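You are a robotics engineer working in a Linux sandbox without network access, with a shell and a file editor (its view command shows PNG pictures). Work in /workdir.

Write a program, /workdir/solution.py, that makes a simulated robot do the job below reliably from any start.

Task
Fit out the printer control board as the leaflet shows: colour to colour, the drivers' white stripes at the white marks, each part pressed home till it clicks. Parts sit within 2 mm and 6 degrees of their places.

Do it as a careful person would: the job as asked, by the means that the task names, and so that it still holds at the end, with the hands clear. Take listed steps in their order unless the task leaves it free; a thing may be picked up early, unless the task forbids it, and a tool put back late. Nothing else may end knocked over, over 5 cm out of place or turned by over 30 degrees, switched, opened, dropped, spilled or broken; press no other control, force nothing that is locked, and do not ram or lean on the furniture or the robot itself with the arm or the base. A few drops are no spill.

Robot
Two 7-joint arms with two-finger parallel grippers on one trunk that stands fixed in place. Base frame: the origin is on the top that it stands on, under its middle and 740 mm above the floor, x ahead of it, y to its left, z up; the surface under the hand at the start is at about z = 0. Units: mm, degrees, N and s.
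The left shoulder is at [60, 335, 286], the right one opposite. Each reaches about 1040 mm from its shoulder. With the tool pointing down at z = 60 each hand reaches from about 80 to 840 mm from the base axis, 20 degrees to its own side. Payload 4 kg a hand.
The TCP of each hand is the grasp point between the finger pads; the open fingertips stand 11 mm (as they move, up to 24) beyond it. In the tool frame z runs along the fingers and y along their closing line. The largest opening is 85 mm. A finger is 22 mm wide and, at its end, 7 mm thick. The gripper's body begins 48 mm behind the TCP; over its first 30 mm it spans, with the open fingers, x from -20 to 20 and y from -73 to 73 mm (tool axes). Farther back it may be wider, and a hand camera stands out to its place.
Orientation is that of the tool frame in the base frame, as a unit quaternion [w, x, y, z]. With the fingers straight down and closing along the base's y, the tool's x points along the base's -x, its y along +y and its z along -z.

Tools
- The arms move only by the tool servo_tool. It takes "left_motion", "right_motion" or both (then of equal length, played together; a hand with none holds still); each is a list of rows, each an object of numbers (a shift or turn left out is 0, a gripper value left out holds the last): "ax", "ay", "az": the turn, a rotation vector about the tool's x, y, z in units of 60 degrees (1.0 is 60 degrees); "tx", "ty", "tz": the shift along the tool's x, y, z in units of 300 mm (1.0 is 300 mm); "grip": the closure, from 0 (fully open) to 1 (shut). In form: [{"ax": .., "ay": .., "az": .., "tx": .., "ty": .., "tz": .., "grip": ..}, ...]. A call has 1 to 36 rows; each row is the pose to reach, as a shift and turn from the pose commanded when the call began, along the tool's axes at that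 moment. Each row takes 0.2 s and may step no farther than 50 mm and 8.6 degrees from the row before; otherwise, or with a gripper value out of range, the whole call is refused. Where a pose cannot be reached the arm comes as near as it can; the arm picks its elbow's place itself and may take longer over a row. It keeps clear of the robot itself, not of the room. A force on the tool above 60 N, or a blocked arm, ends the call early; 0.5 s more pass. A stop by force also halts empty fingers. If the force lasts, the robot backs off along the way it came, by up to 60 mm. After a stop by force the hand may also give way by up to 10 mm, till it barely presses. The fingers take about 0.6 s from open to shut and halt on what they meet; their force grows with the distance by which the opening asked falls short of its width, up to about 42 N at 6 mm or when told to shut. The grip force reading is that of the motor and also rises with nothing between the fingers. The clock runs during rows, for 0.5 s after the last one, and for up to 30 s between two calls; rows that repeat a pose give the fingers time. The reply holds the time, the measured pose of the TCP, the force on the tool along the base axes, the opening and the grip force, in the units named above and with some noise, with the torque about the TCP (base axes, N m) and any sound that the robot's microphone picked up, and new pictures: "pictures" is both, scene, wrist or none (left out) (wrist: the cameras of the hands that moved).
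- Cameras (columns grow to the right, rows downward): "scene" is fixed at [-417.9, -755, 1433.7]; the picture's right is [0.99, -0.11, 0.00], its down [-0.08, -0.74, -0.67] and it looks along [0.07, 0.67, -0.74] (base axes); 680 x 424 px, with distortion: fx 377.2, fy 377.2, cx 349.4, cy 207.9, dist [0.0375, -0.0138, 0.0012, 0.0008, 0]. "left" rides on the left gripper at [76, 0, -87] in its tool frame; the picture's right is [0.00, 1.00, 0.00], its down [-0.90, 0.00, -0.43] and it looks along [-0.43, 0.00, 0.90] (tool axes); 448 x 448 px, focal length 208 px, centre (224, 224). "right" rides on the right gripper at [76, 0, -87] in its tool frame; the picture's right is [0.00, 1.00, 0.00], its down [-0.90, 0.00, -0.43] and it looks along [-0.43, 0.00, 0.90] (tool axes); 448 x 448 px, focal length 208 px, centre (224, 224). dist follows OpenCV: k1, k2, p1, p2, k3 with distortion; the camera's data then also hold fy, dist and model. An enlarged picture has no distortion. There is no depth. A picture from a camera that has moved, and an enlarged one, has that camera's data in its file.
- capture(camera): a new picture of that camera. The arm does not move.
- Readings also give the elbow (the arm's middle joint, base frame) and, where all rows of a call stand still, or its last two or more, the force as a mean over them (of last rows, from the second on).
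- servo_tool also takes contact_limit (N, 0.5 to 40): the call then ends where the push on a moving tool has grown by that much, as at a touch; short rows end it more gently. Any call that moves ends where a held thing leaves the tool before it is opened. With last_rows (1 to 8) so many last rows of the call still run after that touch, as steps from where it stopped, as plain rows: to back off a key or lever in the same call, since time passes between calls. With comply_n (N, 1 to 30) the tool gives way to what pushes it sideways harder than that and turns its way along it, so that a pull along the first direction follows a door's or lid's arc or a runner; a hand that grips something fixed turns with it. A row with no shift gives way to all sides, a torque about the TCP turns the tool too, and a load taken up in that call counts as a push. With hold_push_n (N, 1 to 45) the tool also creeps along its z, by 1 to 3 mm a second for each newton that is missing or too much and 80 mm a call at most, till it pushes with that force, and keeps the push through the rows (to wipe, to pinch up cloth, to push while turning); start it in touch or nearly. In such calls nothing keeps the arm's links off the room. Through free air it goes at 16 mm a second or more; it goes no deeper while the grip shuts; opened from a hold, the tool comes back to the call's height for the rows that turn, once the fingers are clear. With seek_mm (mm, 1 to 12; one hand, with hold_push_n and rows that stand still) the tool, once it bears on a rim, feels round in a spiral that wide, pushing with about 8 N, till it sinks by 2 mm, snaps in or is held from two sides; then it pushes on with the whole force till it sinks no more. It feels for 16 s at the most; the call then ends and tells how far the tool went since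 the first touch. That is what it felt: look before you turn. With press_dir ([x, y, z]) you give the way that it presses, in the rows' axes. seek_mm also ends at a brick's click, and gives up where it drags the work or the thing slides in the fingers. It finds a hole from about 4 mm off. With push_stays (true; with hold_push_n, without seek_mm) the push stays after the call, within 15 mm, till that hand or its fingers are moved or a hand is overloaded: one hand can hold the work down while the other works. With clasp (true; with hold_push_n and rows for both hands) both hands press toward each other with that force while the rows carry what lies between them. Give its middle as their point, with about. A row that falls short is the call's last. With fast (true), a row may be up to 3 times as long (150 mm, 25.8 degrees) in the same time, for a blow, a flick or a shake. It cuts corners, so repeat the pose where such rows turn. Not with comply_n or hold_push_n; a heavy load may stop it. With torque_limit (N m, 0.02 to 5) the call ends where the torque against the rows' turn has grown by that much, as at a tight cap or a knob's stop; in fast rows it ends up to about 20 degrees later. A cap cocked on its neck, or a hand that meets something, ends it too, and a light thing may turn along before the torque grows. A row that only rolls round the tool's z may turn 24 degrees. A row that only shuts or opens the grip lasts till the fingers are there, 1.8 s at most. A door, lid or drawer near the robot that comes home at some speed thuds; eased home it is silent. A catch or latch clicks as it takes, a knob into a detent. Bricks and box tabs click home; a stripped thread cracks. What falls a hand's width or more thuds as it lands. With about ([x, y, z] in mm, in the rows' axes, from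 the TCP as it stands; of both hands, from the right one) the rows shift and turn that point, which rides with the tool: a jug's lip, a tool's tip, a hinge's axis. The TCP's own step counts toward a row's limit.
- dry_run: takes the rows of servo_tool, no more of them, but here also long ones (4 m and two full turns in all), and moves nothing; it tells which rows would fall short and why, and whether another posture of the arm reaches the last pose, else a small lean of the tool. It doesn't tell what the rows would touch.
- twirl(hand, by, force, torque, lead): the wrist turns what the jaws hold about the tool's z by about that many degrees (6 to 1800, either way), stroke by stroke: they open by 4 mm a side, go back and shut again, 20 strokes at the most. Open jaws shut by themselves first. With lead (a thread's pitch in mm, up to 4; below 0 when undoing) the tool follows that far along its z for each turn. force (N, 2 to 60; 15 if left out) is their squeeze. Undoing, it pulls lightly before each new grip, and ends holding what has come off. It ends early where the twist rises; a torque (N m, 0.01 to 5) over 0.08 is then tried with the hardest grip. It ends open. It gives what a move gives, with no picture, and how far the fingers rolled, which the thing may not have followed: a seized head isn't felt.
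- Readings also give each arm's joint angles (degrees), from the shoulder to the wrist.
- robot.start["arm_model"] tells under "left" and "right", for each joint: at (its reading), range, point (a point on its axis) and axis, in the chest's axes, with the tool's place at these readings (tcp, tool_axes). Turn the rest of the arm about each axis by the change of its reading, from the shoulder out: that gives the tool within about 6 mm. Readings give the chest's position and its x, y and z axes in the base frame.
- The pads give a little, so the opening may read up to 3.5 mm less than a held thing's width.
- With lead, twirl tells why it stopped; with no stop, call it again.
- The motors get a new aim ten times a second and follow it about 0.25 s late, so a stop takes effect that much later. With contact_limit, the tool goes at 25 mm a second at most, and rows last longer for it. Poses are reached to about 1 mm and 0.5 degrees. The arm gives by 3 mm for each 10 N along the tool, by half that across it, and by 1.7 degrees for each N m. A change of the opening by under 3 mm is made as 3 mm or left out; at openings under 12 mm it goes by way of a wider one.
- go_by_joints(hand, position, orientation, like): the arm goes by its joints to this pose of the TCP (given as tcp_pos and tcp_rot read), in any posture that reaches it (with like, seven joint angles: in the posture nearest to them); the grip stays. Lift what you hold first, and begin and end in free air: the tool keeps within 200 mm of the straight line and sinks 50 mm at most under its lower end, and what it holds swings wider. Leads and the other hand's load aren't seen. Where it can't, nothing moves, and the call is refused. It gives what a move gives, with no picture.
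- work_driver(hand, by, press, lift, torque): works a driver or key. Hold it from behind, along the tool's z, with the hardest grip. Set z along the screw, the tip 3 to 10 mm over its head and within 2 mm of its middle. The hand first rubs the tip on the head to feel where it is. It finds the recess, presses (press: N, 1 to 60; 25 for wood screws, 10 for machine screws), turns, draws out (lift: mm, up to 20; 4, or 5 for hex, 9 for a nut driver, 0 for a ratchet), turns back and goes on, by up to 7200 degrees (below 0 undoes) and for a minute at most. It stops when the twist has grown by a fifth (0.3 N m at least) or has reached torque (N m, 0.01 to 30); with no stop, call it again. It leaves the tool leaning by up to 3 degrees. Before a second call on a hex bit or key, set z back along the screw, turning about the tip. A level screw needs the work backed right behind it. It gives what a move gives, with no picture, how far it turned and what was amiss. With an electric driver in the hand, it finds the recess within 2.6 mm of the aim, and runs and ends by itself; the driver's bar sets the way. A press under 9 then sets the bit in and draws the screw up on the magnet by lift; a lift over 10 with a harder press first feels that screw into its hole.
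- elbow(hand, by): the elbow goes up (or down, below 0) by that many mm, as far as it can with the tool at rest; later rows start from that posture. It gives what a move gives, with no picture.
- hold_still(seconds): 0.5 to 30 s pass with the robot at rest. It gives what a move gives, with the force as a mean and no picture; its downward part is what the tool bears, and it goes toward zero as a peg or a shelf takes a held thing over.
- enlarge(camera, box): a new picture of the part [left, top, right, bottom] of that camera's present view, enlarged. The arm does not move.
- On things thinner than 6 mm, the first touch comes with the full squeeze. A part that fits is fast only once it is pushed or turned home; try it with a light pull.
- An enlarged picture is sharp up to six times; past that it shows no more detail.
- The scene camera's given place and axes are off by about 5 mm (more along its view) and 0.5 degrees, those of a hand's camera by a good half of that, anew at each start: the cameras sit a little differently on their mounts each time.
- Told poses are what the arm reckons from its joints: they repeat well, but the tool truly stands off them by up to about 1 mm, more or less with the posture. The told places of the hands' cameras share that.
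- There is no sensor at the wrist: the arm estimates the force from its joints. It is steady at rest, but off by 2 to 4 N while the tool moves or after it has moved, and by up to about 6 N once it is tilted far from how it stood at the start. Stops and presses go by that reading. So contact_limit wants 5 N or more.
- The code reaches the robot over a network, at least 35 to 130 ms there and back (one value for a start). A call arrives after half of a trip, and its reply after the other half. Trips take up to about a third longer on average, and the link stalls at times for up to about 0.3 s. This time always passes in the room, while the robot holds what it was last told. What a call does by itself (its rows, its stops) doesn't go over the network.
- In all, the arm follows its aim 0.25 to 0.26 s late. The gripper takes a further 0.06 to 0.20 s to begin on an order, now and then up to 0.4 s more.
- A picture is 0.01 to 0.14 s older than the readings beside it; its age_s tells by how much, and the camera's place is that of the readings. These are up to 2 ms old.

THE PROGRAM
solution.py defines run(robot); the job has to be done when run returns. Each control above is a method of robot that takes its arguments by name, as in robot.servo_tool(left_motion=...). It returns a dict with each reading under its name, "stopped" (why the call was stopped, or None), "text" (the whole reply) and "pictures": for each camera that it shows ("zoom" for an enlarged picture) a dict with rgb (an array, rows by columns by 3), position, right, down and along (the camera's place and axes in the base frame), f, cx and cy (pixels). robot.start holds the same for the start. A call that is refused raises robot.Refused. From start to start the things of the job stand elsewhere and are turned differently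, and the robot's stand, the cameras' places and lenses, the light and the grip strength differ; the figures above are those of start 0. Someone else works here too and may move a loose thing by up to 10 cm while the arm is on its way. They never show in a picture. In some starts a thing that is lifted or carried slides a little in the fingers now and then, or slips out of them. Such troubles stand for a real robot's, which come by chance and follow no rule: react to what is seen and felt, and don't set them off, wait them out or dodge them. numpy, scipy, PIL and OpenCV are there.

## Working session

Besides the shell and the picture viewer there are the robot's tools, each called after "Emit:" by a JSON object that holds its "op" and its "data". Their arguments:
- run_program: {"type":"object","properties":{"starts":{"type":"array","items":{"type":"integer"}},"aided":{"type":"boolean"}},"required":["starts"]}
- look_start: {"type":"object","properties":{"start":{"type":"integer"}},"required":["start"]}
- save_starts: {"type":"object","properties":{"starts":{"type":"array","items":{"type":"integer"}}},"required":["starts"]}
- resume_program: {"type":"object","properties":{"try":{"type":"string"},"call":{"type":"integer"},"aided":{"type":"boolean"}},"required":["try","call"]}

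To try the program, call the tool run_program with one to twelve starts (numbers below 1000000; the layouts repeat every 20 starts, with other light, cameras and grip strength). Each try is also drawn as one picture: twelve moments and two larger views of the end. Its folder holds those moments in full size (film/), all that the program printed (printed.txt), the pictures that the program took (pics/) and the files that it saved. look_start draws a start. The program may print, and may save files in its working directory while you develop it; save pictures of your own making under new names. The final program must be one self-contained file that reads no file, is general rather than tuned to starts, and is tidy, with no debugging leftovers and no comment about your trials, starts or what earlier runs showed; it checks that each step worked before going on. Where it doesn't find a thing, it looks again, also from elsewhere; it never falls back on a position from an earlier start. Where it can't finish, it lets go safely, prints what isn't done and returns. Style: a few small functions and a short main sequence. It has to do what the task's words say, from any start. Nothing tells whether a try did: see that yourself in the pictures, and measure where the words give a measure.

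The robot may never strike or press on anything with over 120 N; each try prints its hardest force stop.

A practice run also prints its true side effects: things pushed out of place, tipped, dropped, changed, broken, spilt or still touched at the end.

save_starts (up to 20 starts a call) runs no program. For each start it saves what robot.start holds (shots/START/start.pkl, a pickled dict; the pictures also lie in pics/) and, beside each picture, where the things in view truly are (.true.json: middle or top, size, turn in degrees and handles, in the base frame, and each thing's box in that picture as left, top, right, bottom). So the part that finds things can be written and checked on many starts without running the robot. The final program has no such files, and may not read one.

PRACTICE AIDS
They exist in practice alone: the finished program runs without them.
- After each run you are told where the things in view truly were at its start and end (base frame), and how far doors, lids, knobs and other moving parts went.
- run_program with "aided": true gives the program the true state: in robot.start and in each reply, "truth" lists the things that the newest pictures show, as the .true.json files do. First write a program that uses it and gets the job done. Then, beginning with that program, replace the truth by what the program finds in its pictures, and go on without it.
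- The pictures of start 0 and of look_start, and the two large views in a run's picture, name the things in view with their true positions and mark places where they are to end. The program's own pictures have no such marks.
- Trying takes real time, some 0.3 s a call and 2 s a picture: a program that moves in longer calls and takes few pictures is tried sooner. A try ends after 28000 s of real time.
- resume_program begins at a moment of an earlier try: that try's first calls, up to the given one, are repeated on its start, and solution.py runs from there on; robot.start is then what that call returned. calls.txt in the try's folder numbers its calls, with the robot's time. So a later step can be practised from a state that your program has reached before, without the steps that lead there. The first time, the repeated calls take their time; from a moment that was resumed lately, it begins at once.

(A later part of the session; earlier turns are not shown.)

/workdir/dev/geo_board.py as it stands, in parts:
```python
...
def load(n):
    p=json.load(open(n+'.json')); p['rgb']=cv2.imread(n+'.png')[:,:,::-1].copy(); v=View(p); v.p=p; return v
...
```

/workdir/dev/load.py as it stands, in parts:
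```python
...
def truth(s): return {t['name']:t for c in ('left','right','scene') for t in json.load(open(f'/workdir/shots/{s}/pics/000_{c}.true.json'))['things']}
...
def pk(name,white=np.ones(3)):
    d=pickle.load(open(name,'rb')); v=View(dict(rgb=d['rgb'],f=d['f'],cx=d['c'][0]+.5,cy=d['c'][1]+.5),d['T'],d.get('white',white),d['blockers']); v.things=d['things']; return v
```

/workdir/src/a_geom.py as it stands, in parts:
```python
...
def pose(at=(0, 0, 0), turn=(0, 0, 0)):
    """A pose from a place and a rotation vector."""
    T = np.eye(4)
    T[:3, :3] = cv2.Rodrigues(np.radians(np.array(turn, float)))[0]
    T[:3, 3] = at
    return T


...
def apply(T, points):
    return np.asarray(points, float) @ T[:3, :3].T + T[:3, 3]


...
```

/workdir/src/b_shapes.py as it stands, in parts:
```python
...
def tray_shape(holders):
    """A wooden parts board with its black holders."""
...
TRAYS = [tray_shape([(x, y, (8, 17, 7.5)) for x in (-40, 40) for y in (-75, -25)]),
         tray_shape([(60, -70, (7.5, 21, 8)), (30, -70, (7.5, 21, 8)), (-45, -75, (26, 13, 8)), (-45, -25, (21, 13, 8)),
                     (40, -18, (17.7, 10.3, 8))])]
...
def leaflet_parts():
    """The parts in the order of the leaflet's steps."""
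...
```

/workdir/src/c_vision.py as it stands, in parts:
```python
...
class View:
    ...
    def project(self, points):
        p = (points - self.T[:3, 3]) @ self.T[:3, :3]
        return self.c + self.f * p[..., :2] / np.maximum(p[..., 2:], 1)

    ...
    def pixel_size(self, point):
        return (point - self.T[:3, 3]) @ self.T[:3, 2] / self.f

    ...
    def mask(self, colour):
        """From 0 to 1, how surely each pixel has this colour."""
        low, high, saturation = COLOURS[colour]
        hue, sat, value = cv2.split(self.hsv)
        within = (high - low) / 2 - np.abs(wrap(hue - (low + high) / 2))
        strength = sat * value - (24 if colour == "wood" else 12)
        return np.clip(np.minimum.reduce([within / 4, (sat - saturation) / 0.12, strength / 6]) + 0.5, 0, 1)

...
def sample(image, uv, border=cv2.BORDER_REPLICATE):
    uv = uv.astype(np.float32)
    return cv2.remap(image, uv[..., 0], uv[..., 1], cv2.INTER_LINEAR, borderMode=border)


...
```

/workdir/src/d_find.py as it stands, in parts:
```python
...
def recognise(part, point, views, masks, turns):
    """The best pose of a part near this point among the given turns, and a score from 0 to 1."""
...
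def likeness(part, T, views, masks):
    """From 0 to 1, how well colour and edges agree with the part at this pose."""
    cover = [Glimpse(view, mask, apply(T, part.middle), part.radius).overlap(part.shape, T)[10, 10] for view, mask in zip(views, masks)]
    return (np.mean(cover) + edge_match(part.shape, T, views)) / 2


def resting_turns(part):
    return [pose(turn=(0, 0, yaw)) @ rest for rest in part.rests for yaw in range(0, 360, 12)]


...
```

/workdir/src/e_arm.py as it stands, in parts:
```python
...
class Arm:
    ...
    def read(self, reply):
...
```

View /workdir/dev/m.png

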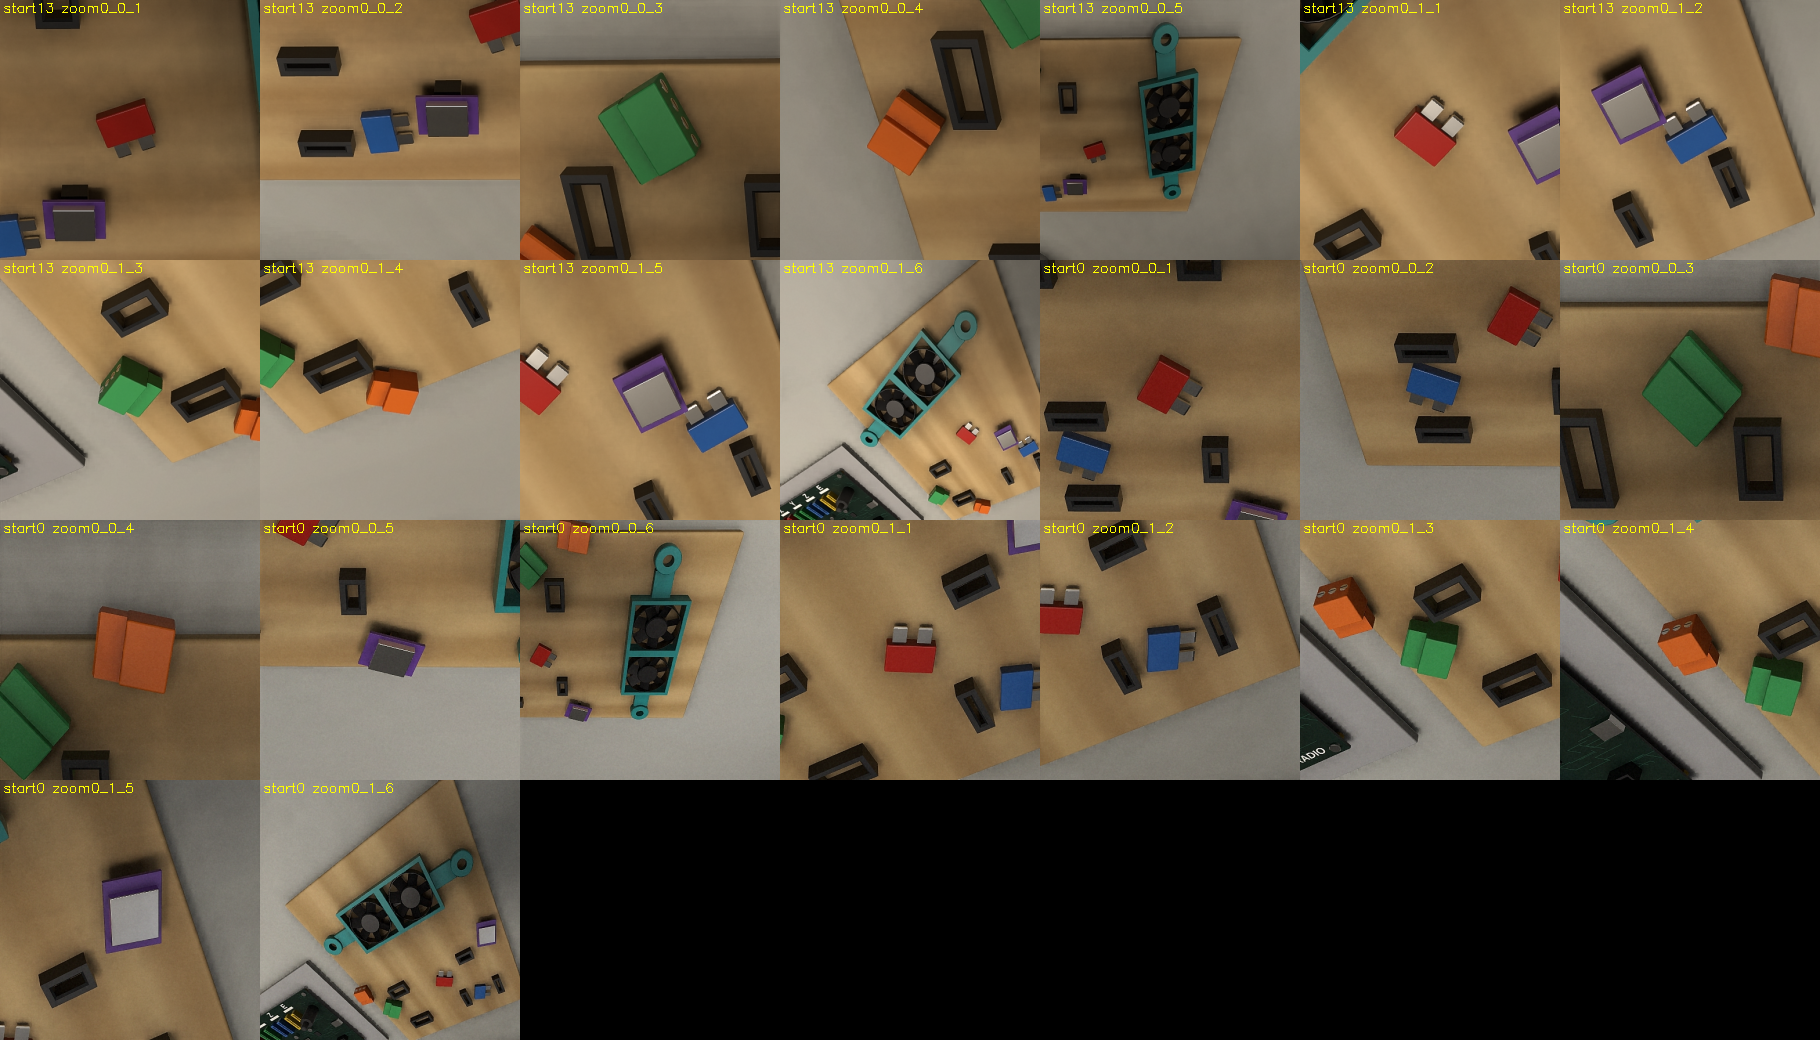

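```bash
cd /workdir && python3 - <<'E'
p='src/b_shapes.py'; s=open(p).read()
a=s.index('         tray_shape([(60'); b=s.index('SIDES = ')
s=s[:a]+'''         tray_shape([(60, -70, (8.1, 22, 8)), (20, -70, (8.1, 22, 8)), (-45, -75, (27.5, 14.2, 8)), (-45, -20, (22.4, 14.2, 8)),
                     (40, -18, (17.2, 10.2, 8))])]
'''+s[b:]
open(p,'w').write(s)
E
cat > dev/t_blk.py <<'E'
exec(open('dev/load.py').read())
ims=[]
for d in ('runs/014_start3','runs/014_start7'):
    tr=json.load(open(d+'/truth.json'))
    for n in ('green terminal block','orange terminal block','radio module'):
        c=np.array(tr[n]['centre'])
        for j in range(2):
            v=min((pk(f) for f in glob.glob(f'{d}/zoom0_{j}*.pkl')),key=lambda v:np.abs(v.project(c)-224).max()+300*(v.f<900))
            r=int(20/v.pixel_size(c)); o=cv2.getRectSubPix(np.ascontiguousarray(v.rgb[:,:,::-1]),(2*r,2*r),tuple(map(float,v.project(c))))
            ims.append(cv2.resize(((o/255)**.6*255).astype(np.uint8),(300,300),interpolation=cv2.INTER_CUBIC))
for f in ('gtb0','gtb1','gtb2','otb0','otb1','otb2'): ims.append(cv2.resize(cv2.imread(f'dev/o_{f}.png'),(300,300)))
n=6
cv2.imwrite('dev/m.png',np.vstack([np.hstack(ims[i:i+n]) for i in range(0,len(ims),n)]))
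E
python3 dev/t_blk.py
```

```text
(no output)
```

View /workdir/dev/m.png

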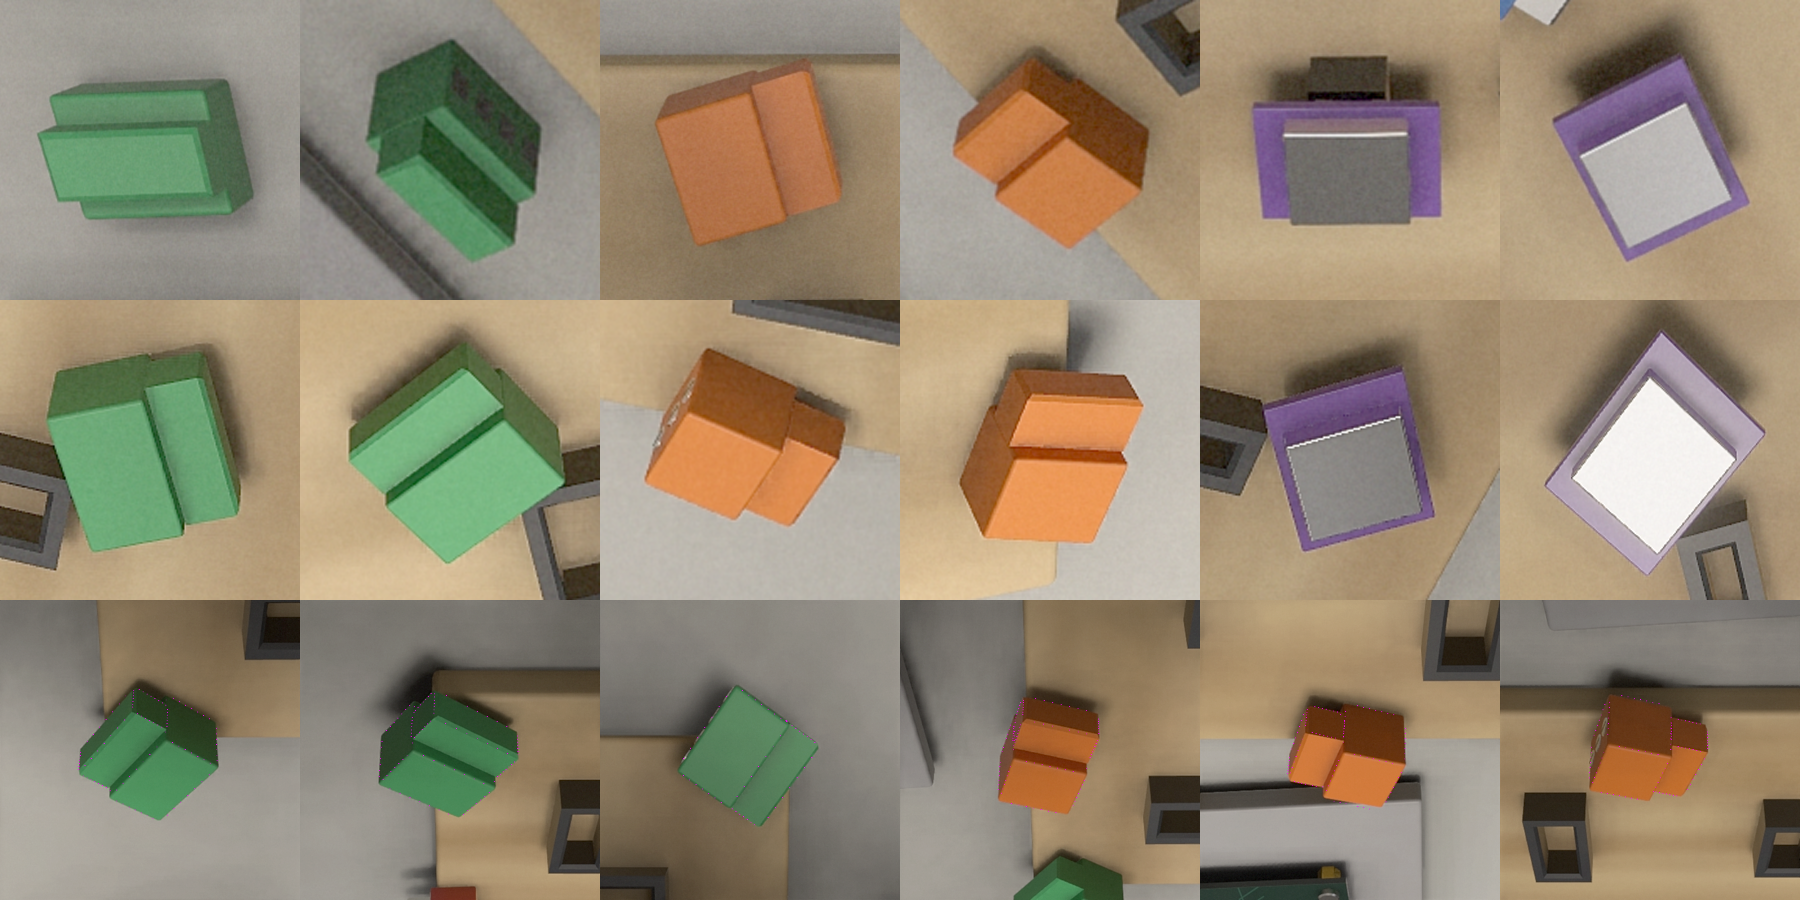

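```bash
cd /workdir && cat > dev/t_blk2.py <<'E'
exec(open('dev/load.py').read())
ims=[]; P={p.name:p for p in leaflet_parts()}
def face(v,T,kind):
    a,b=np.mgrid[0:22:.1,-12:12:.1]
    pts={'front':np.stack([b,0*a-6.5,21-a],-1),'back':np.stack([b,0*a+6.5,21-a],-1),'top':np.stack([b,11-a,0*a+20],-1)}[kind]
    o=sample(np.ascontiguousarray(v.rgb[:,:,::-1]),v.project(apply(T,pts))); o=((o/255)**.5*255).astype(np.uint8)
    for k in range(0,240,20): o[:3,k]=255; o[min(k+10,219),:3]=255
    return o
for d,n,kinds in (('runs/014_start3','green terminal block',('front','back')),('runs/014_start12','green terminal block',('top',)),('runs/014_start12','orange terminal block',('top',))):
    tr=json.load(open(d+'/truth.json')); c=np.array(tr[n]['centre']); p=P[n]
    vs=[min((pk(f) for f in glob.glob(f'{d}/zoom0_{j}*.pkl')),key=lambda v:np.abs(v.project(c)-224).max()+300*(v.f<900)) for j in range(2)]
    sc,T=recognise(p,c,vs,[v.mask(p.colour) for v in vs],resting_turns(p)); print(sc,likeness(p,T@pose(turn=(0,0,180)),vs,[v.mask(p.colour) for v in vs]))
    for k in kinds: ims+=[face(v,T,k) for v in vs]
cv2.imwrite('dev/m.png',cv2.resize(np.vstack([np.hstack(ims[:4]),np.hstack(ims[4:])]),None,fx=1.5,fy=1.5))
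E
python3 dev/t_blk2.py
```

```text
0.6815772393048493 0.6709653993337703
0.7142311934969894 0.6113692091783771
0.7301705727537555 0.6340618345795337
```

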